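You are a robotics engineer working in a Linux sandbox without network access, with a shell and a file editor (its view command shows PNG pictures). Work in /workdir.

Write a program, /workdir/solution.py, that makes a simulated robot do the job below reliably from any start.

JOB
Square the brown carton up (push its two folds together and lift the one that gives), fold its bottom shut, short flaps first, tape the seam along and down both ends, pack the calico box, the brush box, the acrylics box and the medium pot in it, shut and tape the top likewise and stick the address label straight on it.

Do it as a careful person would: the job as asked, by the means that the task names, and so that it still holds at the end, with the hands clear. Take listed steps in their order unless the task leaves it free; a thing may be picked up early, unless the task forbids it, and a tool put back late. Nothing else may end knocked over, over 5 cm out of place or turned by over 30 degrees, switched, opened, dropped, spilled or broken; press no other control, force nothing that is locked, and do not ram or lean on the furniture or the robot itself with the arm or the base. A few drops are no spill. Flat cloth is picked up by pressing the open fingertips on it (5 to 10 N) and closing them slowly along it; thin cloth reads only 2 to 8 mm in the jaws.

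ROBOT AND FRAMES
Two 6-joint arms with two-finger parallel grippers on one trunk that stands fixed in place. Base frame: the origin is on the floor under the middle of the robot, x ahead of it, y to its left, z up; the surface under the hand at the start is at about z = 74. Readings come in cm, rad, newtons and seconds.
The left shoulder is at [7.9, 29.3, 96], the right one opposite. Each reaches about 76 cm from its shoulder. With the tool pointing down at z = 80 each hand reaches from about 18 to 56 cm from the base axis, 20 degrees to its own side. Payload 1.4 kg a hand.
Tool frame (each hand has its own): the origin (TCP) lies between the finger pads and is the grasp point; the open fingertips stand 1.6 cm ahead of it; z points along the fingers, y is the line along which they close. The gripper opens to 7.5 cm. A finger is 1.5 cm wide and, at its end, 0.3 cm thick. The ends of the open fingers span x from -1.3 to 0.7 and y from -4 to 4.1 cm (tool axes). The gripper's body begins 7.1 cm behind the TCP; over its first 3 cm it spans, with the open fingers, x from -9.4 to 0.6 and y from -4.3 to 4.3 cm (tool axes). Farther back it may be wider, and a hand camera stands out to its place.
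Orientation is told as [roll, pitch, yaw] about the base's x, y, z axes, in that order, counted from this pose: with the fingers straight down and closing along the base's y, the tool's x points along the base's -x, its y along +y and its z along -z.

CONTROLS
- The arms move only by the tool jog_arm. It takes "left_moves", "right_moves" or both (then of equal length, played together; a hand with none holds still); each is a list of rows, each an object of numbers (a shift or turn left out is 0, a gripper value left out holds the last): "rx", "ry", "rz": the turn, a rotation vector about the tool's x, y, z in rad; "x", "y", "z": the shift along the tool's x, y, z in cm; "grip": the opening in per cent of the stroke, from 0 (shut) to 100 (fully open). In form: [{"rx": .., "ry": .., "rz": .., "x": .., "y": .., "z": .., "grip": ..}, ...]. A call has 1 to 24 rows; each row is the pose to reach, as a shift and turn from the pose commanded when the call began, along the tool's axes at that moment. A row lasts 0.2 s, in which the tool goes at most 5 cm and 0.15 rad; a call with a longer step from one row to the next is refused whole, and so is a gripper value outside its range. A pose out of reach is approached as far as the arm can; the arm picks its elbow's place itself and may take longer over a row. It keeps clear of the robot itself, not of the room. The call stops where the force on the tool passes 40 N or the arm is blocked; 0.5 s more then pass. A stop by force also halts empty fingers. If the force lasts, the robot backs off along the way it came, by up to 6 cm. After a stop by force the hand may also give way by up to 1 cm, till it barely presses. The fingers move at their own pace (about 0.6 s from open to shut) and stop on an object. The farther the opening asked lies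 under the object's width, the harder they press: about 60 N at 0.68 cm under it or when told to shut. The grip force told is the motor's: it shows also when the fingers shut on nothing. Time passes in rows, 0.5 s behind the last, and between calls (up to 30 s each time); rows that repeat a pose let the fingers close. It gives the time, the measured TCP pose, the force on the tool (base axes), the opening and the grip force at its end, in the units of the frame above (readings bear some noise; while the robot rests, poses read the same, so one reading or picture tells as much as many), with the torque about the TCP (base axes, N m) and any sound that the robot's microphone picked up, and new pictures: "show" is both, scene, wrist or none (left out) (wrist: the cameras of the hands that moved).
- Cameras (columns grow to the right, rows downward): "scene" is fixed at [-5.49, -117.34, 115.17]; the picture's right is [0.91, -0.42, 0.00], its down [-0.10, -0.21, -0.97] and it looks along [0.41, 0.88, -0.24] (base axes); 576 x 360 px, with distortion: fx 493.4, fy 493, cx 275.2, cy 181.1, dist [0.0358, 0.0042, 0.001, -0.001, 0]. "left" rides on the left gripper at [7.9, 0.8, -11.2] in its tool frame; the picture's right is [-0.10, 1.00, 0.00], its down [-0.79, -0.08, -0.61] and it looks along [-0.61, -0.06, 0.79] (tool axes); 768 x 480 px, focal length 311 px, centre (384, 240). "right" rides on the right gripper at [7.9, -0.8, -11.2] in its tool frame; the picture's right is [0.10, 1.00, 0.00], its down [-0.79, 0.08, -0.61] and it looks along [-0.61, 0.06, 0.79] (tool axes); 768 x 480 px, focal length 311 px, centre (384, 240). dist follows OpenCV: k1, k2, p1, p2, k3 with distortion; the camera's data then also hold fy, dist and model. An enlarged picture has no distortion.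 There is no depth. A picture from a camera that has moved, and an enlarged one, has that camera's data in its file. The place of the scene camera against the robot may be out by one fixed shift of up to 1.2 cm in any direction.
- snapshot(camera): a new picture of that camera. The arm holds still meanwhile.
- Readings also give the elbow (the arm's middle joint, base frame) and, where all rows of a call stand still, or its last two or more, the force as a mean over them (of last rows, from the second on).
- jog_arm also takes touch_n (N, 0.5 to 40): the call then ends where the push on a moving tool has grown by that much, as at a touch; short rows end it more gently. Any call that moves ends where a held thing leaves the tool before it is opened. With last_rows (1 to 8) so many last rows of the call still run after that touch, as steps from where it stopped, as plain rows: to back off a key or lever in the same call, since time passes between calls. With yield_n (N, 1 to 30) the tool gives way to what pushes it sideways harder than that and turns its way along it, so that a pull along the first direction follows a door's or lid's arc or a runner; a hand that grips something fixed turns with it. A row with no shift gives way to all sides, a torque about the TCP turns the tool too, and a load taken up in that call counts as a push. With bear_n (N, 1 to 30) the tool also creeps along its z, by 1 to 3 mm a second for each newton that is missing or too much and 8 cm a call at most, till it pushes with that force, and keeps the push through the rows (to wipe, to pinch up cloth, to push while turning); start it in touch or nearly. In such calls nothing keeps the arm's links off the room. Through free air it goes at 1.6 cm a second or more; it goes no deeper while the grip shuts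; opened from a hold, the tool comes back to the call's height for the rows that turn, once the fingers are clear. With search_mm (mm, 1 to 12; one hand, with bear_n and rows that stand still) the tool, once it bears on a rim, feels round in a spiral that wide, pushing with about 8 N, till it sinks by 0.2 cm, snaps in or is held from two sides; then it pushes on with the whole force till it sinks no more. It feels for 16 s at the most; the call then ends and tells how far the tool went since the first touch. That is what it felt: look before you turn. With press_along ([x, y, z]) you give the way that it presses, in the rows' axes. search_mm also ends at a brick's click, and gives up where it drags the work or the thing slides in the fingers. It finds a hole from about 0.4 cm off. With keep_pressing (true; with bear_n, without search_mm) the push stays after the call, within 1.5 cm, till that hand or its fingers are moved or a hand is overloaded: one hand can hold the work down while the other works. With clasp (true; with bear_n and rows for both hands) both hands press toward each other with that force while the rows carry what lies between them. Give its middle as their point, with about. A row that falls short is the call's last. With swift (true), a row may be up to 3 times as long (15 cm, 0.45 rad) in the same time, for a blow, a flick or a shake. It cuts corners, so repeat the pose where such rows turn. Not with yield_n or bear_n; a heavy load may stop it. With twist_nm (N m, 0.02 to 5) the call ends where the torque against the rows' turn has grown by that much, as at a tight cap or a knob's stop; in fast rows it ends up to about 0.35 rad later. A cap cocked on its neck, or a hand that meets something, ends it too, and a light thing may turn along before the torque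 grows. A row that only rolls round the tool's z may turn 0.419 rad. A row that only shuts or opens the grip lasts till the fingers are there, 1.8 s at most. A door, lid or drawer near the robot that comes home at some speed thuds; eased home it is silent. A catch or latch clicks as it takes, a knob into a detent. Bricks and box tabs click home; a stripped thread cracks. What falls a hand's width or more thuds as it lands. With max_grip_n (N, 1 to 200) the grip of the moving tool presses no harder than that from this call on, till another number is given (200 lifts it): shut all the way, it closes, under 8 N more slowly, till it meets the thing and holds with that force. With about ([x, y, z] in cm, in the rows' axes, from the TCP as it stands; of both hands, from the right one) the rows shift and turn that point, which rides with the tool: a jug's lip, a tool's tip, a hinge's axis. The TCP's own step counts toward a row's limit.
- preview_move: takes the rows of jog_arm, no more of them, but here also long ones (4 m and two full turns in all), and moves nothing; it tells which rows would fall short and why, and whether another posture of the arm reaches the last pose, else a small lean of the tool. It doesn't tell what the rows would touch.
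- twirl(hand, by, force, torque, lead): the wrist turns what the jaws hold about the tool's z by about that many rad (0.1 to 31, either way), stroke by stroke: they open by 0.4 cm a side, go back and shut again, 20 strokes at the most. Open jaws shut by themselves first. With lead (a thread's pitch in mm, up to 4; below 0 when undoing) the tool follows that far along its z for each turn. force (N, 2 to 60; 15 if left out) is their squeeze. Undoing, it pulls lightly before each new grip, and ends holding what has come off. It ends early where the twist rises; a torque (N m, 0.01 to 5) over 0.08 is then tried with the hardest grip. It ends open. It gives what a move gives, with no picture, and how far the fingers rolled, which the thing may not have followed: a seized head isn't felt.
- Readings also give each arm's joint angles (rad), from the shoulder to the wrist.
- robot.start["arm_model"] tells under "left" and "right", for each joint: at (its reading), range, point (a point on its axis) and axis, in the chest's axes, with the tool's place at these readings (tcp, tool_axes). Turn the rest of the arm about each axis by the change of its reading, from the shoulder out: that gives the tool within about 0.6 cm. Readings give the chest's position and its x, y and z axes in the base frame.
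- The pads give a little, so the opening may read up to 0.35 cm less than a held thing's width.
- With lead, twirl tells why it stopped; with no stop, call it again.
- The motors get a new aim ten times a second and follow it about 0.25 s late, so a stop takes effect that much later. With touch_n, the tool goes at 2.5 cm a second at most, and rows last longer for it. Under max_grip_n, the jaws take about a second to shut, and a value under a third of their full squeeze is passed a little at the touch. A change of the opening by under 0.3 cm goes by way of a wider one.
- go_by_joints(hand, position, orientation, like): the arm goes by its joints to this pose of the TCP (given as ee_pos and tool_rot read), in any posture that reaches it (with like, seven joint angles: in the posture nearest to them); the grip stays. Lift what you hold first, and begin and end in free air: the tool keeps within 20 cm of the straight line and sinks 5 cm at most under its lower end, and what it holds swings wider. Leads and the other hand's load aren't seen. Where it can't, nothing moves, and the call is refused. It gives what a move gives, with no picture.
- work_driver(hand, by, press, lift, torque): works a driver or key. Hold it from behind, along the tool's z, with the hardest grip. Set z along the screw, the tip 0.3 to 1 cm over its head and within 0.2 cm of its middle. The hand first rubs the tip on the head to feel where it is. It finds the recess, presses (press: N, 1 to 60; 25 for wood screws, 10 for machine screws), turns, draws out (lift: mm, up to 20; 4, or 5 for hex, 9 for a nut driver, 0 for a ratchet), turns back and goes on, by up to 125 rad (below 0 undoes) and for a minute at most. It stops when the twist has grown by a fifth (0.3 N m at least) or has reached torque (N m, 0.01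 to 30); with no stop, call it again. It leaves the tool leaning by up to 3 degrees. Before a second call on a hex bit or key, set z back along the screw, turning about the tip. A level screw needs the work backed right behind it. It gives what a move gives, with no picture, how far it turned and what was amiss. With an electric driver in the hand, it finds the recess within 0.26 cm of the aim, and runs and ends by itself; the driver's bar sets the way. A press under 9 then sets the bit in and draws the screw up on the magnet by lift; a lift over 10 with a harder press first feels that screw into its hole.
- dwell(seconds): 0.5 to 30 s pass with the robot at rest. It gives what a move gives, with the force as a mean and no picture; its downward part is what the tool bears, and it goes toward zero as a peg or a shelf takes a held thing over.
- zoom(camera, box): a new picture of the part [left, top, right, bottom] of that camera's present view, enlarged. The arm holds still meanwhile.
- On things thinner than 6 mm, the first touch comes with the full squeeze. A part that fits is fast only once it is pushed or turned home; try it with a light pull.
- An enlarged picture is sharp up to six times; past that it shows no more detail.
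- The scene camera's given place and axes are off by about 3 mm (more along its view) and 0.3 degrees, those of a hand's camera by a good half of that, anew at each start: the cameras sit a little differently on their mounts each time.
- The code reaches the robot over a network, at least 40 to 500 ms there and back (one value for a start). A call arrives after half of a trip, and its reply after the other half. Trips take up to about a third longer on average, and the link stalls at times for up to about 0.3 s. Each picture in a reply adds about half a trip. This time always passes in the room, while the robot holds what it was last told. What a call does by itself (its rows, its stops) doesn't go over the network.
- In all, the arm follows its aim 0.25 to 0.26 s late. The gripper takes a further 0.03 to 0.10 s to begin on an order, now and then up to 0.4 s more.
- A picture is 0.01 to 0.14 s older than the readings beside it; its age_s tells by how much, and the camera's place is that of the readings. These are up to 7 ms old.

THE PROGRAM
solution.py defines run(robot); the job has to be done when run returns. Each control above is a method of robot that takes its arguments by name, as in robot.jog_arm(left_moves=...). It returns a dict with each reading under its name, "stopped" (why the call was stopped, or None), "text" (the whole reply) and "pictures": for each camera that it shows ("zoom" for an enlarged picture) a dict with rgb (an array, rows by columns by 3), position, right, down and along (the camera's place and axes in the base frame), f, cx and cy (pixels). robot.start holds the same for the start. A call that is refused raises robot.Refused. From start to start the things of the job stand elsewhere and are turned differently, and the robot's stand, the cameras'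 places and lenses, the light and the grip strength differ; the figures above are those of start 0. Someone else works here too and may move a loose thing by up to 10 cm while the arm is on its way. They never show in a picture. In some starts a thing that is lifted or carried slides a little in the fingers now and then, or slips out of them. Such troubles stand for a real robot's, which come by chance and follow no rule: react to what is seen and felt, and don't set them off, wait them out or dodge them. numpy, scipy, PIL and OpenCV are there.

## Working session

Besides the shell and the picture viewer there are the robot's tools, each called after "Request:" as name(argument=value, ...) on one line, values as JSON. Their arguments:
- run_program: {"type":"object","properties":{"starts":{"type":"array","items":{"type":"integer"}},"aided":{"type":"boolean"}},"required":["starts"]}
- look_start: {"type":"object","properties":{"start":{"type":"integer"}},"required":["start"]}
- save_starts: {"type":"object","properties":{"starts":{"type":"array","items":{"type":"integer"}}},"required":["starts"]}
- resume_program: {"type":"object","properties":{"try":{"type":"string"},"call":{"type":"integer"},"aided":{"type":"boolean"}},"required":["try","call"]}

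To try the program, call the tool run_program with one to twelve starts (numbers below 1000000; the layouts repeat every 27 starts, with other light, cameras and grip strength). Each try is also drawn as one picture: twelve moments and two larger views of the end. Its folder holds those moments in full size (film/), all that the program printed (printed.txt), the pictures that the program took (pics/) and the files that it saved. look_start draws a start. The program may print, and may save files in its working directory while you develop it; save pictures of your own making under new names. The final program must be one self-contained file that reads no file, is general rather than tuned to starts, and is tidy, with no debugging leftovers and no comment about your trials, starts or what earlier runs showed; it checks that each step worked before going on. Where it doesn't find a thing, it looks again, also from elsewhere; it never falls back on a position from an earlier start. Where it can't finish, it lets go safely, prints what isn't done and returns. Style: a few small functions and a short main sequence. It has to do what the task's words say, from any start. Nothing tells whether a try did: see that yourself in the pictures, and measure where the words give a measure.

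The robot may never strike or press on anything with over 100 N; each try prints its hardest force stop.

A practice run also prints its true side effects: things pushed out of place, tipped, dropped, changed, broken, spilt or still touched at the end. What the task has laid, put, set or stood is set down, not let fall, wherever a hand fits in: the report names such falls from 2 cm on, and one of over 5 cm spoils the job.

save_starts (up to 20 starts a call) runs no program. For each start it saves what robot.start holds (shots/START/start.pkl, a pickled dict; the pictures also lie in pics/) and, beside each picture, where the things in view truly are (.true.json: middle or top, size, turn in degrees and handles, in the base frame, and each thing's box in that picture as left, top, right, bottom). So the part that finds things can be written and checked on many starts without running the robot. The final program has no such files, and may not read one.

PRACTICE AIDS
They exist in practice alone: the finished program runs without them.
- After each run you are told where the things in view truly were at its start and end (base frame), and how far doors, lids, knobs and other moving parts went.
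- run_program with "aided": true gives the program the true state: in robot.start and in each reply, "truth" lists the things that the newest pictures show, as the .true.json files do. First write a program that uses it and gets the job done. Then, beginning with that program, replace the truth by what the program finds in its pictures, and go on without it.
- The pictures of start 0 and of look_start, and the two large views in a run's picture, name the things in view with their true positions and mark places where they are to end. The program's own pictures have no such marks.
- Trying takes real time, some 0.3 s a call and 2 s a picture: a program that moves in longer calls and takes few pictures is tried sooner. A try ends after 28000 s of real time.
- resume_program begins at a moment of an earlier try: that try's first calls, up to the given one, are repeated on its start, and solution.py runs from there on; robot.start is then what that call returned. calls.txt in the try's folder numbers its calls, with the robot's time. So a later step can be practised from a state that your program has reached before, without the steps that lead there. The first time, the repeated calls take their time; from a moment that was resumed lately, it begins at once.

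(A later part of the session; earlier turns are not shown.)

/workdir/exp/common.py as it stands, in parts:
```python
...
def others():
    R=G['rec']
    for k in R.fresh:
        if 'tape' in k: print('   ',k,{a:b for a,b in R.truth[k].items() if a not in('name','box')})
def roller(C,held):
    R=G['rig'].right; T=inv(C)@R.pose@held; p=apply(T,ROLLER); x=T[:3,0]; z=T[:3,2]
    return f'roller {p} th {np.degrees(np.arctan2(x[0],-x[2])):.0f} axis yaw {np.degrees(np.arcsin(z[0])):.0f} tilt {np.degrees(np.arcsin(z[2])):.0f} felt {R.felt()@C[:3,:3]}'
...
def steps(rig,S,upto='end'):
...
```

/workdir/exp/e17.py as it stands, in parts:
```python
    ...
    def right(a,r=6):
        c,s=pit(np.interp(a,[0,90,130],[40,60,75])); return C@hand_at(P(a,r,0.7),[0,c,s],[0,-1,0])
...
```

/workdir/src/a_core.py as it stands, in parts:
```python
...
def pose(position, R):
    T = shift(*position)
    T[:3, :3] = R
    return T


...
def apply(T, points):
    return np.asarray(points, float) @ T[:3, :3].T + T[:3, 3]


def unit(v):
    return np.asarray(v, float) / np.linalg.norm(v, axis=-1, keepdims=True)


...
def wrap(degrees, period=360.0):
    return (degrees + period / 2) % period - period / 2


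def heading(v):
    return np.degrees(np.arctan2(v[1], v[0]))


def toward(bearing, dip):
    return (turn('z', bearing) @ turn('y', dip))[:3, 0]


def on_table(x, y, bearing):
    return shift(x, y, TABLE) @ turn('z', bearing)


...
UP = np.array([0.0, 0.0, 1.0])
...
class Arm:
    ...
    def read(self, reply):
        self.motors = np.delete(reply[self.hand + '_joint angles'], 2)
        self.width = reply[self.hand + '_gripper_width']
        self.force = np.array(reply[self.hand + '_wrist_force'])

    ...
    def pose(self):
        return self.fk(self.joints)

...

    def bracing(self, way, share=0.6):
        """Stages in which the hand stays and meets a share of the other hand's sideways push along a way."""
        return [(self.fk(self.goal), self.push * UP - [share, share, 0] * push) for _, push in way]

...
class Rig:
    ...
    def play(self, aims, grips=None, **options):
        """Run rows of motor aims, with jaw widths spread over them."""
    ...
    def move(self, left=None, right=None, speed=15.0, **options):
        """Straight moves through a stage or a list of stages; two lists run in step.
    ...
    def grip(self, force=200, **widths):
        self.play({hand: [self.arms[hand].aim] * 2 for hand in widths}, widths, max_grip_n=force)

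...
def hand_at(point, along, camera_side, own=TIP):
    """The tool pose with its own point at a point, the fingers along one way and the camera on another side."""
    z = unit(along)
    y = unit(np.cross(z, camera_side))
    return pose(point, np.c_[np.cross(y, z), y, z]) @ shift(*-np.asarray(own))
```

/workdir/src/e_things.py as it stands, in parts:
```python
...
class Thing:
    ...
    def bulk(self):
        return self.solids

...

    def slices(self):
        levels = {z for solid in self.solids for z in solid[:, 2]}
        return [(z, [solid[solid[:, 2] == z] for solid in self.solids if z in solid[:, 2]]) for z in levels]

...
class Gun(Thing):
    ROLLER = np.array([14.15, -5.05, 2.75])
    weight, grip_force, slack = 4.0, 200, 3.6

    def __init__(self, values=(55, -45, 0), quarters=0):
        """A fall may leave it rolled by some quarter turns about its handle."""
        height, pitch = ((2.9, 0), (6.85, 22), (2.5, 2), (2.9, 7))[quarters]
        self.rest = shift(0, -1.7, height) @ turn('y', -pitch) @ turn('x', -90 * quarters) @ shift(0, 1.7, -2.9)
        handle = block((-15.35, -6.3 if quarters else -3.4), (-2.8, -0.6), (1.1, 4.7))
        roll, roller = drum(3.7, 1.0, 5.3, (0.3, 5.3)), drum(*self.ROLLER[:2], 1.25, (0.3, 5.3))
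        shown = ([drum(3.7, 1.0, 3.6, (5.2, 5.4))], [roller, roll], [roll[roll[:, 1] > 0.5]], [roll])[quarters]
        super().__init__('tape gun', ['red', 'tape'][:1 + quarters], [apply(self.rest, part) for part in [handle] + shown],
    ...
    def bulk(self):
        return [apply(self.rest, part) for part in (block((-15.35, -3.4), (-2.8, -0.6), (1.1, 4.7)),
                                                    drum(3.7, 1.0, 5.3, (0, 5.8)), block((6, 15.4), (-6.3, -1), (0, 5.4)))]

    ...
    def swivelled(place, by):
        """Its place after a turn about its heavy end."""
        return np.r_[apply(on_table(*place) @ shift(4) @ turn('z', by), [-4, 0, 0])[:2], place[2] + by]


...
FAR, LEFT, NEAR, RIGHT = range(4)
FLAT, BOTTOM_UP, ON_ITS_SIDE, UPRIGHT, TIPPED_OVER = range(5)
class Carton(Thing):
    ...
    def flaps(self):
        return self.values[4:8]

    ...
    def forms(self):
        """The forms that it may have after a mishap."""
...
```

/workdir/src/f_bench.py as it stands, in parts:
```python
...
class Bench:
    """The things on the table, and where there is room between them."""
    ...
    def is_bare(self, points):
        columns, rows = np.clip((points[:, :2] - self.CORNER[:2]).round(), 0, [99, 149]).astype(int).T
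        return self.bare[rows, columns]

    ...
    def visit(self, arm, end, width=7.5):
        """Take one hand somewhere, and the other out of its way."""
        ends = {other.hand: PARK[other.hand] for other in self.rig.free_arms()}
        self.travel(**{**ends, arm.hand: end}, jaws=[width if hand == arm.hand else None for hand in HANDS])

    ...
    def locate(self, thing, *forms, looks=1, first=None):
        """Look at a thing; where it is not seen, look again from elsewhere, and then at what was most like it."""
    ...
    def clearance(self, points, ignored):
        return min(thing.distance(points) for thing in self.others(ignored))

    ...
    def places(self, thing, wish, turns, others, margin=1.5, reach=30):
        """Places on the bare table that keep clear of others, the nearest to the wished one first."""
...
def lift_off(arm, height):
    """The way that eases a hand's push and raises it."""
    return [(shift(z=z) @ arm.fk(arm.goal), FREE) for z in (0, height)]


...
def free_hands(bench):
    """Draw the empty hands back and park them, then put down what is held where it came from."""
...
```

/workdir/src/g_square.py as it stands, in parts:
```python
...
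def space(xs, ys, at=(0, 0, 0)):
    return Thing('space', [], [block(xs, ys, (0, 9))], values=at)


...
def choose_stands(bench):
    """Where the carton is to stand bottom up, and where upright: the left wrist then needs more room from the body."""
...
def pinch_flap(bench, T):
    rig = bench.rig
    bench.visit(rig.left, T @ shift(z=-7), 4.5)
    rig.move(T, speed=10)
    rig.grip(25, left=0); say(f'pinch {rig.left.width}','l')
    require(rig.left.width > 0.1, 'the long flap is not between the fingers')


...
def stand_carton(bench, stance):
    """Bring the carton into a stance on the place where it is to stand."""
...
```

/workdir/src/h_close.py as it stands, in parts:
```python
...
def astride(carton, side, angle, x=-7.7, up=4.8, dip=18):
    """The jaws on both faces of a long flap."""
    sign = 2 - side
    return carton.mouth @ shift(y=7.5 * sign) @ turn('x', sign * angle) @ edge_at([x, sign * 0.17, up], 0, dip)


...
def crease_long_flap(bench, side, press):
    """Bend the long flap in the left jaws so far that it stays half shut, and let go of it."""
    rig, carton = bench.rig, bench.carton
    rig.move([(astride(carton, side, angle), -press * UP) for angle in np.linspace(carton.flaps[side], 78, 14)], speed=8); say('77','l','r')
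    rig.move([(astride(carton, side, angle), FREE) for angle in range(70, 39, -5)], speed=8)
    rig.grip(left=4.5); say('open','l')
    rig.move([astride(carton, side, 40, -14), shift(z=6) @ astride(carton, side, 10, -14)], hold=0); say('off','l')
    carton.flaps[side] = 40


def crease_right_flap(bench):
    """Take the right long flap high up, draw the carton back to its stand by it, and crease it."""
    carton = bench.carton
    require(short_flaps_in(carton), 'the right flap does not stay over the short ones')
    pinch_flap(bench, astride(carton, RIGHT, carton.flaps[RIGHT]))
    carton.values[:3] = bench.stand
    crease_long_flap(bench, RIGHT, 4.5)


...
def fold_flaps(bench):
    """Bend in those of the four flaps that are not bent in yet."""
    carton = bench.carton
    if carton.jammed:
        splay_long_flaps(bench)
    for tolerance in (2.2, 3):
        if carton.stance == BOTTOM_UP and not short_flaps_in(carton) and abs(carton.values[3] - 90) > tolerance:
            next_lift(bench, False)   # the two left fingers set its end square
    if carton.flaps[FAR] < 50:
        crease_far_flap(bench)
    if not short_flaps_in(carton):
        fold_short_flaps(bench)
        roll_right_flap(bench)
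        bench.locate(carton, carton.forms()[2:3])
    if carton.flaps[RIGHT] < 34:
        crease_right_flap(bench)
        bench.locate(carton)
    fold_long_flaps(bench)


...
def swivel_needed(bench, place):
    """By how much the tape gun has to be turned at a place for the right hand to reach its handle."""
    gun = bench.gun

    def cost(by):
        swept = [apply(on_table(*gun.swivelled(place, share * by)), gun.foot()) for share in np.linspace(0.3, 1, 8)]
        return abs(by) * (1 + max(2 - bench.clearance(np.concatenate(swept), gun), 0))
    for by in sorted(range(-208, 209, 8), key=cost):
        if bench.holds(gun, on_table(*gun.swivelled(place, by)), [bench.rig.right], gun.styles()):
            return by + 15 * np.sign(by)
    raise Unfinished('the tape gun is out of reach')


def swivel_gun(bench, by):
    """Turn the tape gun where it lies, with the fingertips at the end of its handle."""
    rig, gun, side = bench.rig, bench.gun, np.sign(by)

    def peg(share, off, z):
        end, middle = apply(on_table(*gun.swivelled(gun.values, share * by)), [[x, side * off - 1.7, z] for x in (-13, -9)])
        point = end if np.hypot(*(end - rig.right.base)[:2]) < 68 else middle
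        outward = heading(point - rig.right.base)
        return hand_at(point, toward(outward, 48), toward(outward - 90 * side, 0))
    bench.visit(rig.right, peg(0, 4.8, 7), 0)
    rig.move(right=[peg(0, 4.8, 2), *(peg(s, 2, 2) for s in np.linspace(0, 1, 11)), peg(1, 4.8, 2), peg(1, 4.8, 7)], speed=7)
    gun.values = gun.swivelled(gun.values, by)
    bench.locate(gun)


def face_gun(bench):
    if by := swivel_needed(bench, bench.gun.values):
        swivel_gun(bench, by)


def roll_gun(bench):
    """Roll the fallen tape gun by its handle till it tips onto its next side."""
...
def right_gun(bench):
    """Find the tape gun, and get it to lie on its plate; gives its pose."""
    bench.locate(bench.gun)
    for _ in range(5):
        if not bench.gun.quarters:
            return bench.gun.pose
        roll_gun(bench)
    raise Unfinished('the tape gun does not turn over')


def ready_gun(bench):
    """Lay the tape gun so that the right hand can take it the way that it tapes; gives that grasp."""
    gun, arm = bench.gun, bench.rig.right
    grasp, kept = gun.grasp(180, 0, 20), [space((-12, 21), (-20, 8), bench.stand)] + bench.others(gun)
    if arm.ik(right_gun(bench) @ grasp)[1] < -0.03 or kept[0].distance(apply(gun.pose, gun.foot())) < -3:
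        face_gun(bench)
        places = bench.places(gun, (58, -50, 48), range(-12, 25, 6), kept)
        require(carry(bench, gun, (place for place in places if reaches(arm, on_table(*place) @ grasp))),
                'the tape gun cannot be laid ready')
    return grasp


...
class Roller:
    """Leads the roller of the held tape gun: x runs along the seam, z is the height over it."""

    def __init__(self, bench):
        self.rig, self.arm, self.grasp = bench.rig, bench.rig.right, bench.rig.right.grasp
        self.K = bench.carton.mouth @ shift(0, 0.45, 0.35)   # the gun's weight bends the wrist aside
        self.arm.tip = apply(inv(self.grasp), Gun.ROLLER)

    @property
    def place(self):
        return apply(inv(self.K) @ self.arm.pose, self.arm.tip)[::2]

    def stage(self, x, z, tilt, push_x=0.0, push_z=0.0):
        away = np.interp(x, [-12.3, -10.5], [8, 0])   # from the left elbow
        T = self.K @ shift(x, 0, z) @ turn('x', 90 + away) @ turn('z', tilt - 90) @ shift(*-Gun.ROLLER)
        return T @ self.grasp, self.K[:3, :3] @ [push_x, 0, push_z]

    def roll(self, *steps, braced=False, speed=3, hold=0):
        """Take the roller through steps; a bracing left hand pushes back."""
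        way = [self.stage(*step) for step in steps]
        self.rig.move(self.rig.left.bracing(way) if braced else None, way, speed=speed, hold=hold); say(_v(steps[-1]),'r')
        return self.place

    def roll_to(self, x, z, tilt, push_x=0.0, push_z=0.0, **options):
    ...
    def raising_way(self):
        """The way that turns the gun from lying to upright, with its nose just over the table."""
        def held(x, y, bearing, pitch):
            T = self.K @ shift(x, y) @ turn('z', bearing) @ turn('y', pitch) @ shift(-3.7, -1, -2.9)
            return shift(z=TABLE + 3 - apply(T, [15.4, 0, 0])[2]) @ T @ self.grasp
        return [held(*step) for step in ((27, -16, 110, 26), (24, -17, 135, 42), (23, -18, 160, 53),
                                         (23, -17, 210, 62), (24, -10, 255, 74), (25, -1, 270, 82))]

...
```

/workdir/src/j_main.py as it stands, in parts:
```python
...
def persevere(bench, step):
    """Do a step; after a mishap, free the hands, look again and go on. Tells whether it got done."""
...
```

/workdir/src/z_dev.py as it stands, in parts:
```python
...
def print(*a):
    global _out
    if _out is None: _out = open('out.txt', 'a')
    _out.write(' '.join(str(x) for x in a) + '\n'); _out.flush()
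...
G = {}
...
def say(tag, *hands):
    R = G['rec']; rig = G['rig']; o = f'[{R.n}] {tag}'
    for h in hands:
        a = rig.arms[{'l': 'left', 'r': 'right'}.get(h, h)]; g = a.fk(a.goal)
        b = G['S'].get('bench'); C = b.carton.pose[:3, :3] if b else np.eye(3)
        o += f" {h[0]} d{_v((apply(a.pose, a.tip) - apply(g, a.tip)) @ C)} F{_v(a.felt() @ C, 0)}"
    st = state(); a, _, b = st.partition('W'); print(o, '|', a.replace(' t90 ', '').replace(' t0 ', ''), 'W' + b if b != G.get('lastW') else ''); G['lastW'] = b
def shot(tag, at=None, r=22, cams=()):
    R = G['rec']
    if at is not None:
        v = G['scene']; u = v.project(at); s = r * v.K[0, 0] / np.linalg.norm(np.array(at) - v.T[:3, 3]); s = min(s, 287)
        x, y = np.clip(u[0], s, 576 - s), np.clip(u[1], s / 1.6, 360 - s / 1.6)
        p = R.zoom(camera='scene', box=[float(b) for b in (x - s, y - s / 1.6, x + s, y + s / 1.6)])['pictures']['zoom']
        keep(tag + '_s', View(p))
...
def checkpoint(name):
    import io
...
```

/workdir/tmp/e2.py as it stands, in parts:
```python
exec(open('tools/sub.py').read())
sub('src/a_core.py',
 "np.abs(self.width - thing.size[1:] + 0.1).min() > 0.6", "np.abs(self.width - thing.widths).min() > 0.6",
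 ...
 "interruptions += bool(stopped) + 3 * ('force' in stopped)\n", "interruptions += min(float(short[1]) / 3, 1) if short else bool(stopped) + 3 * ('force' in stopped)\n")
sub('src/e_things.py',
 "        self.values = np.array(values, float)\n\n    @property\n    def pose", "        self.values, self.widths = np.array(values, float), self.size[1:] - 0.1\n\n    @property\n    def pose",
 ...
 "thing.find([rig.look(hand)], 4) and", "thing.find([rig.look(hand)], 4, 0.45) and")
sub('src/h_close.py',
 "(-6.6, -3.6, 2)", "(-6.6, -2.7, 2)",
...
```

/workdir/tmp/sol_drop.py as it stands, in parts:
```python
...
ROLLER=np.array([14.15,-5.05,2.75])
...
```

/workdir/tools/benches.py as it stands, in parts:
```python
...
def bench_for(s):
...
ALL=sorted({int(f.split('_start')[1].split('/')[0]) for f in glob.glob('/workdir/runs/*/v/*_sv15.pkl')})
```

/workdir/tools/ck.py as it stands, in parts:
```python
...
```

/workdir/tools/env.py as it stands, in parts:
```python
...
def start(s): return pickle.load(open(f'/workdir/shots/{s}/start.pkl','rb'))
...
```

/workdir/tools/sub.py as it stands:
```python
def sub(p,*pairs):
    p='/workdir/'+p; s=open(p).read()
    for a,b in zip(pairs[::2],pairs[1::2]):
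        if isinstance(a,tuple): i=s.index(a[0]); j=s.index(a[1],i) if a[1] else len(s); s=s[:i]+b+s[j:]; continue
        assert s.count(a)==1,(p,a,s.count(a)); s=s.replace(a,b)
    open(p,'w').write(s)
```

View /workdir/tmp/m.png

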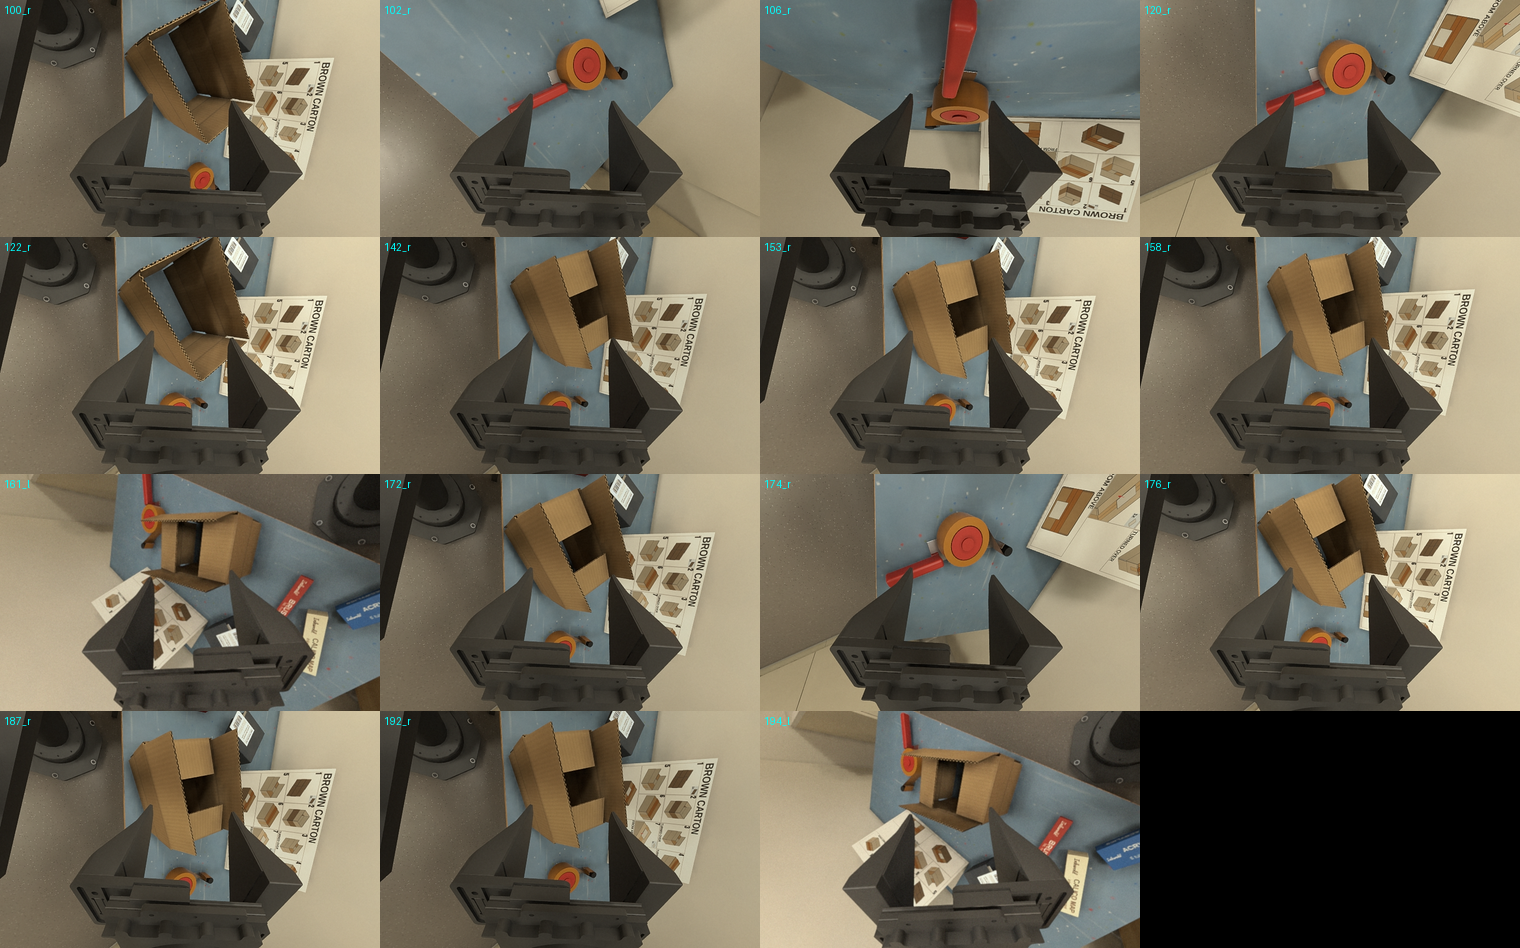

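```bash
cd /workdir && sed -n 1,75p src/g_square.py; grep -n "def pinch_flap" -A22 src/g_square.py; cat tools/benches.py; sed -n 1,144p src/z_dev.py | grep -n "def " 
```

```text
# ---------------------------------------------------------------- squaring the carton up

def space(xs, ys, at=(0, 0, 0)):
    return Thing('space', [], [block(xs, ys, (0, 9))], values=at)


def relay(bench):
    """Where the left hand lays things down for the right one."""
    return space((-22, -15), (-2, 15), bench.stand)


def pinning(y, z):
    """The left fingertips over the lying carton's lowest flap, from the middle of its lower wall."""
    return hand_at([-1.5, y, z], [0.55, 0.7, -0.8], [-1, 0, 0])


def choose_stands(bench):
    """Where the carton is to stand bottom up, and where upright: the left wrist then needs more room from the body."""
    first, upright = next(bench.places(space((-6, 16), (-7, 12)), (45.7, -15, -42), [0], [bench.label]), None), Carton()
    require(first is not None, 'there is no room to stand the carton')
    upright.values = np.r_[first + 2 * toward(first[2], 0), 90, np.zeros(4), UPRIGHT]
    lack = max(5.9 - bench.rig.left.body_room(astride(upright, LEFT, 78)), 0)
    return first, upright.values[:3] + [lack, 0, 0]


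def make_room(bench):
    """Choose where the carton is to be squared and where it is to stand, and move the goods out of the way."""
    def room_from_body(place):
        return min(place[0], 47) + min(bench.rig.left.body_room(on_table(*place) @ shift(-7.5) @ pinning(-14, 2)), 3)
    fixtures = [bench.label, bench.gun]
    mats = bench.places(space((-27, 19), (-7, 13)), (47.5, -22.5, -78), range(-48, 7, 6), fixtures)
    bench.mat = max(itertools.islice(mats, 200), key=room_from_body, default=None)
    require(bench.mat is not None, 'there is no room to square the carton up')
    bench.stands = choose_stands(bench)
    kept = [space((-22.5, 19), (-12.3, 12.3), values) for values in (bench.mat, bench.carton.values[:3])]
    kept.append(space((-13, 17), (-12.3, 12.3), bench.stand))
    for thing in bench.goods:
        if min(room.distance(apply(thing.pose, thing.foot())) for room in kept) < 0.3:
            set_aside(bench, thing, kept + [relay(bench)])


def at_fold(arm, C, point, squeeze=0.0, lift=0.0, tilt=0.0):
    """Shut fingertips beside a point of the lying carton, and their push."""
    along = [tilt + 0.18 - 0.1 * arm.side, 0.25, -1]
    T = C @ shift(0.3 * arm.side) @ hand_at(point, along, [0, -1, 0])
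    return arm.within_reach(T, 0.5), C[:3, :3] @ [-arm.side * squeeze, 0, lift]


def at_folds(rig, *stages):
    """Both hands' ways through stages of (carton's pose, distance from its fold, height, squeeze, lift)."""
    return [[at_fold(arm, C, [arm.side * (18.5 + off), -1, z], *push) for C, off, z, *push in stages]
            for arm in rig.arms.values()]


def span(rig):
    return np.linalg.norm(apply(rig.left.pose, TIP) - apply(rig.right.pose, TIP))


def touch_folds(bench):
    """Take the flat carton between the fingertips; tells whether it is between them."""
    rig, C = bench.rig, bench.carton.pose
    bench.travel(*(way[0][0] for way in at_folds(rig, (C, 1.8, 2.5))), jaws=(0, 0))
    rig.move(*at_folds(rig, (C, 1.8, 0.3), (C, 1.7, 0.3, 0, -2), (C, 1.6, 0.3, 0, -4), (C, 0, 0.3, 3, -4),
                       (C, 0, 0.3, 7, -5)), speed=3.5)
    return span(rig) > 36.3


def slide_flat(bench, place):
    """Slide the flat carton between the fingertips to a place."""
    rig, C, goal = bench.rig, bench.carton.pose, on_table(*place)
    if touch_folds(bench):
        beyond = 1.6 / np.dot(gap(C, goal), [1, 0.2])   # the soft arms trail
        rig.move(*at_folds(rig, *((blend(C, goal, s), 0, 0.3, 6, -2) for s in np.linspace(0, 1 + beyond, 5))), speed=8)
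189:def pinch_flap(bench, T):
190-    rig = bench.rig
191-    bench.visit(rig.left, T @ shift(z=-7), 4.5)
192-    rig.move(T, speed=10)
193-    rig.grip(25, left=0); say(f'pinch {rig.left.width}','l')
194-    require(rig.left.width > 0.1, 'the long flap is not between the fingers')
195-
196-
197-def release_flap(bench):
198-    rig = bench.rig
199-    rig.grip(left=4.5)
200-    rig.move(rig.left.fk(rig.left.goal) @ shift(z=-7))
201-    bench.locate(bench.carton)
202-
203-
204-def drag_carton(bench):
205-    """Draw the carton by a long flap to where it is to stand."""
206-    rig, carton = bench.rig, bench.carton
207-    hold = END_ON if carton.creased == carton.stance else HIGH_UP
208-    grasp = inv(carton.pose) @ astride(carton, LEFT, carton.flaps[LEFT], *hold)
209-    pinch_flap(bench, carton.pose @ grasp)
210-    carton.values[:3] = bench.stand
211-    rig.move(carton.pose @ grasp, speed=7)
# benches for all surveyed layouts (cached values)
exec(open('/workdir/tools/env.py').read()); exec(open('/workdir/tools/ck.py').read())
def bench_for(s):
    global survey
    d=sorted(glob.glob(f'/workdir/runs/*_start{s}/v/*_sv15.pkl'))[-1].split('/v/')[0]; ck=pickle.load(open(d+'/ck_cal.pkl','rb'))
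    class Rb: start=ck['start']
    rig=Rig(Rb)
    for h,e in ck['arms'].items(): rig.arms[h].__dict__.update(e)
    c=f'/workdir/tmp/bench{s}.pkl'
    if not os.path.exists(c):
        survey=lambda rig:survey_views(d)[0]; b=Bench(rig); pickle.dump(([t.values for t in b.things],b.bare),open(c,'wb'))
    V,bare=pickle.load(open(c,'rb')); b=Bench.__new__(Bench); b.rig,b.carton,b.gun,b.label,b.goods=rig,Carton(),Gun(),Label(),goods(); b.things=[b.carton,b.gun,b.label]+b.goods; b.bare=bare
    for t,v in zip(b.things,V): t.values=v
    b.truth=ck['truth']; return b
ALL=sorted({int(f.split('_start')[1].split('/')[0]) for f in glob.glob('/workdir/runs/*/v/*_sv15.pkl')})
7:def print(*a):
12:    def __init__(s, robot, n=0):
15:    def note(s, r):
20:    def __getattr__(s, k):
22:        def call(**kw):
32:def _v(a, k=1): return ','.join(f'{x:.{k}f}' for x in a).replace('-0.0', '0').replace('0.', '.') if np.abs(a).max() < 10 else ','.join(f'{x:.{k}f}' for x in a)
33:def state():
44:def say(tag, *hands):
51:def shot(tag, at=None, r=22, cams=()):
59:def keep(tag, view):
68:    def persistent_id(s, o):
72:    def persistent_load(s, k): return G.get('rig') if k == 'rig' else globals()[k]
73:def checkpoint(name):
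79:def true_values(th):
92:def _hook(cls):
94:    def find(th, views, reach, *a):
103:def _gunfind(th, views, reach, *a, f=Gun.find):
111:def _accept(th, fits, least=.6, f=Thing.accept): G['support'] = max(s for v, s in fits); return f(th, fits, least)
113:def _survey(rig, f=survey):
118:def _check(arm, f=Arm.check_load):
122:def note_mishap():
127:def run(robot):
```

```bash
cd /workdir && cat > tmp/t1.py <<'E'
exec(open('tools/benches.py').read())
seen=set()
for s in ALL:
    if s%27 in seen or not os.path.exists(f'/workdir/tmp/bench{s}.pkl'): continue
    seen.add(s%27)
    try: b=bench_for(s)
    except Exception as e: print(s,e); continue
    g=b.gun; d=np.hypot(*(apply(g.pose,[[-13,-1.7,0],[3.7,1,0]])-b.rig.right.base)[:,:2].T)
    print(s%27,g.values.round(0),d.round(0),swivel_needed(b,g.values), 'bare',[int(b.is_bare(np.array([[x,-48,0]]))[0]) for x in range(36,84,4)], 'label',b.label.values[:2].round(0))
E
time python3 tmp/t1.py
```

```text
0 [ 66. -48.   5.] [51. 65.] 0 bare [0, 0, 1, 1, 1, 1, 1, 1, 1, 1, 1, 1] label [61. 11.]
1 [ 59. -55.  16.] [51. 61.] 0 bare [1, 1, 1, 1, 1, 1, 1, 1, 1, 1, 1, 1] label [46. 16.]
2 [ 58. -49.  38.] [52. 57.] 0 bare [0, 1, 1, 1, 1, 1, 1, 1, 1, 1, 1, 1] label [48. 24.]
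3 [ 58. -53.  19.] [50. 59.] 0 bare [0, 1, 1, 1, 1, 1, 1, 1, 1, 1, 1, 1] label [55. 14.]
4 [ 68. -63.  13.] [63. 73.] -23 bare [0, 0, 1, 1, 1, 1, 1, 1, 1, 1, 1, 1] label [61.  3.]
5 [ 59. -54.  12.] [49. 61.] 0 bare [0, 1, 1, 1, 1, 1, 1, 1, 1, 1, 1, 1] label [55. 11.]
6 [ 72. -55.  19.] [62. 73.] -23 bare [0, 0, 0, 1, 1, 1, 1, 1, 1, 1, 1, 1] label [58. 16.]
7 [ 66. -57.   9.] [56. 68.] 0 bare [0, 1, 1, 1, 1, 1, 1, 1, 1, 1, 1, 1] label [60.  8.]
8 [ 64. -53.  23.] [55. 64.] 0 bare [0, 1, 1, 1, 1, 1, 1, 1, 1, 1, 1, 1] label [56. 13.]
9 [ 65. -56.  26.] [59. 66.] -23 bare [0, 0, 1, 1, 1, 1, 1, 1, 1, 1, 1, 1] label [60. 12.]
10 [ 70. -61.  34.] [67. 72.] -39 bare [0, 0, 1, 1, 1, 1, 1, 1, 1, 1, 1, 1] label [60.  4.]
11 [ 66. -58.  30.] [61. 67.] -23 bare [0, 1, 1, 1, 1, 1, 1, 1, 1, 1, 1, 1] label [52. 11.]
13 [ 63. -60.  31.] [60. 66.] -23 bare [0, 1, 1, 1, 1, 1, 1, 1, 1, 1, 1, 1] label [58.  9.]
14 [ 64. -54.  39.] [59. 64.] -23 bare [0, 1, 1, 1, 1, 1, 1, 1, 1, 1, 1, 1] label [53. 16.]
15 [ 64. -41.  33.] [52. 61.] 0 bare [0, 0, 1, 1, 1, 1, 1, 1, 1, 1, 1, 1] label [57. 22.]
17 [ 69. -54.  21.] [60. 70.] 0 bare [0, 0, 1, 1, 1, 1, 1, 1, 1, 1, 1, 1] label [55. 10.]
18 [ 65. -49.  12.] [52. 64.] 0 bare [0, 0, 0, 1, 1, 1, 1, 1, 1, 1, 1, 1] label [60. 23.]
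19 [ 20. -52. -27.] [18. 29.] -79 bare [1, 1, 0, 0, 0, 0, 0, 0, 0, 0, 0, 0] label [65. -2.]
20 [ 65. -60.  28.] [61. 68.] -23 bare [0, 0, 1, 1, 1, 1, 1, 1, 1, 1, 1, 1] label [59.  4.]
21 [ 66. -60.  15.] [60. 70.] 0 bare [0, 1, 1, 1, 1, 1, 1, 1, 1, 1, 1, 1] label [58.  7.]
23 [ 59. -52.  23.] [51. 60.] 0 bare [1, 1, 1, 1, 1, 1, 1, 1, 1, 1, 1, 1] label [52. 16.]
24 [ 64. -59.  29.] [60. 66.] -23 bare [0, 1, 1, 1, 1, 1, 1, 1, 1, 1, 1, 1] label [54. 11.]
25 [ 61. -50.  20.] [50. 61.] 0 bare [0, 1, 1, 1, 1, 1, 1, 1, 1, 1, 1, 1] label [53. 15.]
26 [ 61. -54.  16.] [52. 62.] 0 bare [0, 1, 1, 1, 1, 1, 1, 1, 1, 1, 1, 1] label [55. 10.]
16 [ 64. -52.  11.] [52. 65.] 0 bare [0, 0, 1, 1, 1, 1, 1, 1, 1, 1, 1, 1] label [53. 23.]
real	0m8.164s
user	0m7.776s
sys	0m0.156s
```

```bash
cd /workdir && cat > tmp/ed.py <<'E'
exec(open('tools/sub.py').read())
sub('src/h_close.py',
'''def crease_right_flap(bench):
''','''def crease_right_flap(bench, press, squeeze):
''',
'''    carton.values[:3] = bench.stand
    crease_long_flap(bench, RIGHT, 4.5)
''','''    carton.values[:3] = bench.stand
    crease_long_flap(bench, RIGHT, press)
''',
'''    pinch_flap(bench, astride(carton, RIGHT, carton.flaps[RIGHT]))
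''','''    pinch_flap(bench, astride(carton, RIGHT, carton.flaps[RIGHT]), squeeze)
''',
'''    rig.move([(astride(carton, side, angle), -press * UP) for angle in np.linspace(carton.flaps[side], 78, 14)], speed=8); say('77','l','r')
''','''    rig.move([(astride(carton, side, angle), -min(press, 4.5 + 2 * k) * UP)
              for k, angle in enumerate(np.linspace(carton.flaps[side], 78, 14))], speed=8); say('77','l','r')
''',
'''    if carton.flaps[RIGHT] < 34:
        crease_right_flap(bench)
        bench.locate(carton)
''','''    for least, press, squeeze in ((34, 4.5, 25), (28, 8, 60)):   # held too lightly, a stiff carton slides instead
        if carton.flaps[RIGHT] < least:
            crease_right_flap(bench, press, squeeze)
            bench.locate(carton)
''',
'''        end, middle = apply(on_table(*gun.swivelled(gun.values, share * by)), [[x, side * off - 1.7, z] for x in (-13, -9)])
        point = end if np.hypot(*(end - rig.right.base)[:2]) < 68 else middle
        outward = heading(point - rig.right.base)
        return hand_at(point, toward(outward, 48), toward(outward - 90 * side, 0))
''','''        points = apply(on_table(*gun.swivelled(gun.values, share * by)), [[x, side * off - 1.7, z] for x in (-13, -9)])
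        return reaching(rig.right, min(points, key=lambda point: max(rig.right.stretch(point), 60)), 48, side)
''',
'''def swivel_gun(bench, by):
''','''def reaching(arm, point, dip, side=-1):
    """The fingertips on a point, leaning outward, with the camera on one side."""
    outward = heading(point - arm.base)
    return hand_at(point, toward(outward, dip), toward(outward - 90 * side, 0))


def swivel_gun(bench, by):
''',
'''def face_gun(bench):
    if by := swivel_needed(bench, bench.gun.values):
        swivel_gun(bench, by)
''','''def draw_gun(bench, by):
    """Draw the tape gun along with the fingertips pressed on its roll; if it stands on edge, it tips over."""
    rig, gun, arm = bench.rig, bench.gun, bench.rig.right
    top, press = gun.crown, (7, 3)[gun.quarters % 2]
    over, on, *way = (reaching(arm, top + offset, 60) for offset in (4 * UP, *np.linspace(0, by, 6)))
    bench.visit(arm, over, 0)
    rig.move(right=[on, (on, -press * UP), *((T, press * (0.6 * unit(by) - UP)) for T in way)], speed=6); say('drawn','r'); shot('drawn',top,25)
    rig.move(right=lift_off(arm, 5), hold=0)
    gun.values = gun.values + by
    bench.locate(gun, looks=3 if gun.quarters else 1)


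def face_gun(bench):
    """Turn the tape gun's handle to the right hand; one that points out of reach is drawn nearer first."""
    gun, arm = bench.gun, bench.rig.right
    if arm.stretch(apply(gun.pose, [-13, -1.7, 0])) > max(arm.stretch(gun.crown), 65):
        for spot in itertools.islice(bench.places(space((-3, 3), (-3, 3)), (49, -51, 0), [0], bench.others(gun), 8), 1):
            draw_gun(bench, (spot - gun.crown) * [1, 1, 0])
    if by := swivel_needed(bench, gun.values):
        swivel_gun(bench, by)
''',
'''    bench.locate(bench.gun)
    for _ in range(5):
        if not bench.gun.quarters:
            return bench.gun.pose
        roll_gun(bench)
''','''    gun = bench.gun
    bench.locate(gun)
    for _ in range(5):
        if not gun.quarters:
            return gun.pose
        onto_plate = 7 * (gun.quarters - 2) * gun.pose[:3, 1]
        if gun.quarters % 2 and bench.is_bare(gun.crown + onto_plate[None]) and abs(swivel_needed(bench, gun.values)) > G.get('topple', 45):
            draw_gun(bench, onto_plate)
        else:
            roll_gun(bench)
''')
sub('src/e_things.py','''    def slices(self):
        return [(solid[:, 2].mean()''','''    @property
    def crown(self):
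        """The top of its roll."""
        roll = apply(self.pose, self.bulk()[1])
        return np.r_[roll[:, :2].mean(0), roll[:, 2].max() - 0.3]

    def slices(self):
        return [(solid[:, 2].mean()''')
sub('src/a_core.py','''    def bracing(self, way''','''    def stretch(self, point):
        return np.hypot(*(point - self.base)[:2])

    def bracing(self, way''')
E
python3 tmp/ed.py; sed -i 's/for spot in itertools.islice/for place in itertools.islice/; s/(spot - gun.crown)/(place - gun.crown)/' src/h_close.py
cat > exp/drop2.py <<'E'
def experiment(rig,S):
    if 'bench' not in S: S['bench']=Bench(rig); checkpoint('cal')
    b=S['bench']; arm=rig.right; G['patience']=4; R=G['rec']; G['topple']=-1; b.stands=choose_stands(b); g=b.gun; g.__init__(g.values)
    def tr():
        t=R.truth['red tape gun']; return f"true {t['centre']} y{t['yaw']} t{t['tilt']} est {g.values.round(0)} q{g.quarters}"
    for n in ('draw_gun','swivel_gun','roll_gun'):
        def wrapf(*a,f=globals()[n],n=n):
            print('>>',n,np.round(a[1:],1).tolist(),tr()); f(*a); print('<<',tr())
        globals()[n]=wrapf
    try:
        b.locate(g); draw_gun(b,([49,-51,0]-g.crown)*[1,1,0]); swivel_gun(b,wrap(160-g.values[2])); draw_gun(b,([64,-48,0]-g.crown)*[1,1,0])
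    except Unfinished as e: print('setup',e); free_hands(b)
    print('== A',tr())
    for k in (4,3+2*(int(rig.robot.start['left_ee_pos'][0]*100)%2)):
        G['patience']=4
        if not persevere(b,take_gun): return print('GAVE UP',tr())
        v=b.carton.values; b.carton.values=np.r_[b.stand,90,90,90,90,90,1]; roller=Roller(b); way=roller.raising_way(); b.carton.values=v
        try:
            rig.move(right=lift_off(arm,3.5)+way[:k],speed=12,hold=0)
            rig.play({'right':[arm.aim]*6},dict(right=3.4))
        except Unfinished: pass
        free_hands(b); shot('drop',[55,-35,80],30); print('== dropped at key',k,tr())
    print('== last',persevere(b,ready_gun),tr())
E
sed -n 44,58p src/z_dev.py; sed -n 118,144p src/z_dev.py; ./mk exp/drop2.py $(ls -d runs/12[0-7]_*/ck_cal.pkl | tail -1) 2>&1 | tail -30 | cut -c1-170
```

```text
def say(tag, *hands):
    R = G['rec']; rig = G['rig']; o = f'[{R.n}] {tag}'
    for h in hands:
        a = rig.arms[{'l': 'left', 'r': 'right'}.get(h, h)]; g = a.fk(a.goal)
        b = G['S'].get('bench'); C = b.carton.pose[:3, :3] if b else np.eye(3)
        o += f" {h[0]} d{_v((apply(a.pose, a.tip) - apply(g, a.tip)) @ C)} F{_v(a.felt() @ C, 0)}"
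    st = state(); a, _, b = st.partition('W'); print(o, '|', a.replace(' t90 ', '').replace(' t0 ', ''), 'W' + b if b != G.get('lastW') else ''); G['lastW'] = b
def shot(tag, at=None, r=22, cams=()):
    R = G['rec']
    if at is not None:
        v = G['scene']; u = v.project(at); s = r * v.K[0, 0] / np.linalg.norm(np.array(at) - v.T[:3, 3]); s = min(s, 287)
        x, y = np.clip(u[0], s, 576 - s), np.clip(u[1], s / 1.6, 360 - s / 1.6)
        p = R.zoom(camera='scene', box=[float(b) for b in (x - s, y - s / 1.6, x + s, y + s / 1.6)])['pictures']['zoom']
        keep(tag + '_s', View(p))
    for c in cams: keep(tag + '_' + c[0], G['rig'].look({'l': 'left', 'r': 'right', 's': 'scene'}.get(c, c)))
def _check(arm, f=Arm.check_load):
    if not G.get('dry'): f(arm)
Arm.check_load = _check
class Abort(Exception): pass
def note_mishap():
    import sys
    e = sys.exc_info()[1]; print(f"   at [{G['rec'].n}]", '>'.join(f.name for f in traceback.extract_tb(e.__traceback__)[1:] if f.name not in ('<lambda>', 'require', 'run_joints', 'play')))
    shot('mishap', [45, -15, 80], 40); G['mis'] = G.get('mis', 0) + 1
    if G['mis'] > G.get('patience', 9) or G.get('dry'): raise Abort()
def run(robot):
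    import io, glob
    G['t0'] = time.time(); cv2.setNumThreads(1); ck = None
    if RESUME:
        cks = [pickle.load(open(f, 'rb')) for f in glob.glob(RESUME)]
        ck = min(cks, key=lambda c: sum(np.abs(c['arms'][h]['motors'] - np.delete(robot.start[h + '_joint angles'], 2)).sum() for h in HANDS) + abs(c['start']['pictures']['scene']['f'] - robot.start.get('pictures', {}).get('scene', c['start']['pictures']['scene'])['f']))
    G['rec'] = R = Rec(robot, ck['n'] if ck else 0)
    G['start'] = R.start = ck['start'] if ck else robot.start
    G['rig'] = rig = Rig(R); G['scene'] = View(R.start['pictures']['scene']); G['S'] = {}
    if ck:
        for h, d in ck['arms'].items(): rig.arms[h].__dict__.update(d)
        R.truth = {**ck['truth'], **R.truth}; G['S'] = _U(io.BytesIO(ck['S'])).load(); G['from'] = ck['name']
    try:
        experiment(rig, G['S'])
    except Exception as e:
        print('EXC', repr(e), ' > '.join(f'{f.name}:{f.lineno}' for f in traceback.extract_tb(e.__traceback__)[1:]))
    print(f'end {R.n} calls {R.t:.0f} s real {time.time()-G["t0"]:.0f} cpu {time.process_time():.0f}')
    pickle.dump(R.log, open('log.pkl', 'wb'))
23:54:38
## dry resume
>> draw_gun [[-20.9, 7.0, -0.0]] true [67.0, -60.3, 76.9] y14.0 t0 est [ 67. -60.  16.] q0
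   lean draw_gun:1686 right 0.0cm 11deg
<< true [67.0, -60.3, 76.9] y14.0 t0 est [ 46. -53.  16.] q0
>> swivel_gun [143.5] true [67.0, -60.3, 76.9] y14.0 t0 est [ 46. -53.  16.] q0
<< true [67.0, -60.3, 76.9] y14.0 t0 est [ 53. -53. 160.] q0
>> draw_gun [[14.5, 4.9, -0.0]] true [67.0, -60.3, 76.9] y14.0 t0 est [ 53. -53. 160.] q0
<< true [67.0, -60.3, 76.9] y14.0 t0 est [ 68. -48. 160.] q0
== A true [67.0, -60.3, 76.9] y14.0 t0 est [ 68. -48. 160.] q0
>> draw_gun [[-13.5, -16.5, -0.0]] true [67.0, -60.3, 76.9] y14.0 t0 est [ 68. -48. 160.] q0
<< true [67.0, -60.3, 76.9] y14.0 t0 est [ 54. -65. 160.] q0
>> swivel_gun [111] true [67.0, -60.3, 76.9] y14.0 t0 est [ 54. -65. 160.] q0
<< true [67.0, -60.3, 76.9] y14.0 t0 est [ 50. -59. 271.] q0
Mishap: the tape gun cannot be laid ready.
   at [56] take_gun>ready_gun
EXC Abort() experiment:2325 > persevere:2093 > note_mishap:2235
end 56 calls 104 s real 5 cpu 6
```

```bash
cd /workdir && cat > tmp/ed.py <<'E'
exec(open('tools/sub.py').read())
sub('src/g_square.py','def pinch_flap(bench, T):','def pinch_flap(bench, T, squeeze=25):',"rig.grip(25, left=0); say(f'pinch","rig.grip(squeeze, left=0); say(f'pinch")
sub('exp/drop2.py',"""    if 'bench' not in S: S['bench']=Bench(rig); checkpoint('cal')
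""","""    steps(rig,S,'square'); f0=crease_right_flap; globals()['crease_right_flap']=lambda b,p,s:f0(b,8,60)
    def fold(b):
        stand_carton(b,BOTTOM_UP); fold_flaps(b); rig.move(right=lift_off(rig.right,5)); b.locate(b.carton,b.carton.forms())
    persevere(S['bench'],fold); checkpoint('folded'); print('== folded')
""","b.stands=choose_stands(b); ","G['mis']=0; ","        G['patience']=4\n","        G['mis']=0\n")
E
python3 tmp/ed.py; ./mk exp/drop2.py $(ls -d runs/12[0-7]_*/ck_cal.pkl | tail -1) 2>&1 | sed -n '/== folded/,$p' | cut -c1-170
```

```text
== folded
>> draw_gun [[-20.9, 7.0, -0.0]] true [67.0, -60.3, 76.9] y14.0 t0 est [ 67. -60.  16.] q0
   lean draw_gun:1686 right 0.0cm 11deg
<< true [67.0, -60.3, 76.9] y14.0 t0 est [ 46. -53.  16.] q0
>> swivel_gun [143.5] true [67.0, -60.3, 76.9] y14.0 t0 est [ 46. -53.  16.] q0
<< true [67.0, -60.3, 76.9] y14.0 t0 est [ 53. -53. 160.] q0
>> draw_gun [[14.5, 4.9, -0.0]] true [67.0, -60.3, 76.9] y14.0 t0 est [ 53. -53. 160.] q0
<< true [67.0, -60.3, 76.9] y14.0 t0 est [ 68. -48. 160.] q0
== A true [67.0, -60.3, 76.9] y14.0 t0 est [ 68. -48. 160.] q0
>> draw_gun [[-15.0, -3.0, -0.0]] true [67.0, -60.3, 76.9] y14.0 t0 est [ 68. -48. 160.] q0
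<< true [67.0, -60.3, 76.9] y14.0 t0 est [ 53. -51. 160.] q0
>> swivel_gun [95] true [67.0, -60.3, 76.9] y14.0 t0 est [ 53. -51. 160.] q0
   wrapf>swivel_gun 172 rC -1.4 body-carton9 @28/35
   look_at>visit>travel>swing 174 rE -1.4 body-carton1 @2/15
<< true [67.0, -60.3, 76.9] y14.0 t0 est [ 50. -46. 255.] q0
   take>visit>travel>swing 177 rE 0.3 cam-carton10 @14/14
   carry>take 180 rC 0.1 cam-carton0 @2/2
   carry>take 181 rC 0.4 cam-carton0 @2/4
   lean experiment:2331 right 0.0cm 9deg
   free_hands>lay_down>put_down>swing 203 rE -0.5 groller-carton2 @6/18
== dropped at key 4 true [67.0, -60.3, 76.9] y14.0 t0 est [ 56. -48.  42.] q0
   lean experiment:2331 right 0.0cm 9deg
== dropped at key 3 true [67.0, -60.3, 76.9] y14.0 t0 est [ 56. -48.  42.] q0
== last True true [67.0, -60.3, 76.9] y14.0 t0 est [ 56. -48.  42.] q0
end 230 calls 566 s real 21 cpu 22
```

```bash
cd /workdir && cat > tmp/ed.py <<'E'
exec(open('tools/sub.py').read())
sub('src/h_close.py',"        return abs(by) * (1 + max(2 - bench.clearance(np.concatenate(swept), gun), 0))",
"        crowding = max(2 - bench.clearance(np.concatenate(swept), gun), 0)\n        return abs(by) * (1 + crowding) + 0.7 * abs(wrap(place[2] + by - gun.READY[2]))",
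"bench.places(gun, (58, -50, 48), range","bench.places(gun, gun.READY, range")
sub('src/e_things.py',"    ROLLER = np.array([14.15, -5.05, 2.75])\n","    ROLLER = np.array([14.15, -5.05, 2.75])\n    READY = (58, -50, 48)   # where the right hand takes it best\n")
E
python3 tmp/ed.py; ./mk exp/drop2.py $(ls -d runs/12[0-7]_*/ck_cal.pkl | tail -1) 2>&1 | sed -n '/== A/,$p' | cut -c1-170; ./mk exp/drop2.py
```

```text
== A true [67.0, -60.3, 76.9] y14.0 t0 est [ 68. -48. 160.] q0
>> draw_gun [[-15.0, -3.0, -0.0]] true [67.0, -60.3, 76.9] y14.0 t0 est [ 68. -48. 160.] q0
<< true [67.0, -60.3, 76.9] y14.0 t0 est [ 53. -51. 160.] q0
>> swivel_gun [-111] true [67.0, -60.3, 76.9] y14.0 t0 est [ 53. -51. 160.] q0
<< true [67.0, -60.3, 76.9] y14.0 t0 est [ 46. -53.  49.] q0
   lean experiment:2333 right 0.0cm 9deg
   free_hands>lay_down>put_down>swing 200 rE -0.1 groller-carton2 @6/18
== dropped at key 4 true [67.0, -60.3, 76.9] y14.0 t0 est [ 58. -50.  42.] q0
   lean experiment:2333 right 0.0cm 9deg
== dropped at key 3 true [67.0, -60.3, 76.9] y14.0 t0 est [ 58. -50.  42.] q0
== last True true [67.0, -60.3, 76.9] y14.0 t0 est [ 58. -50.  42.] q0
end 227 calls 553 s real 30 cpu 30
23:55:56
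```

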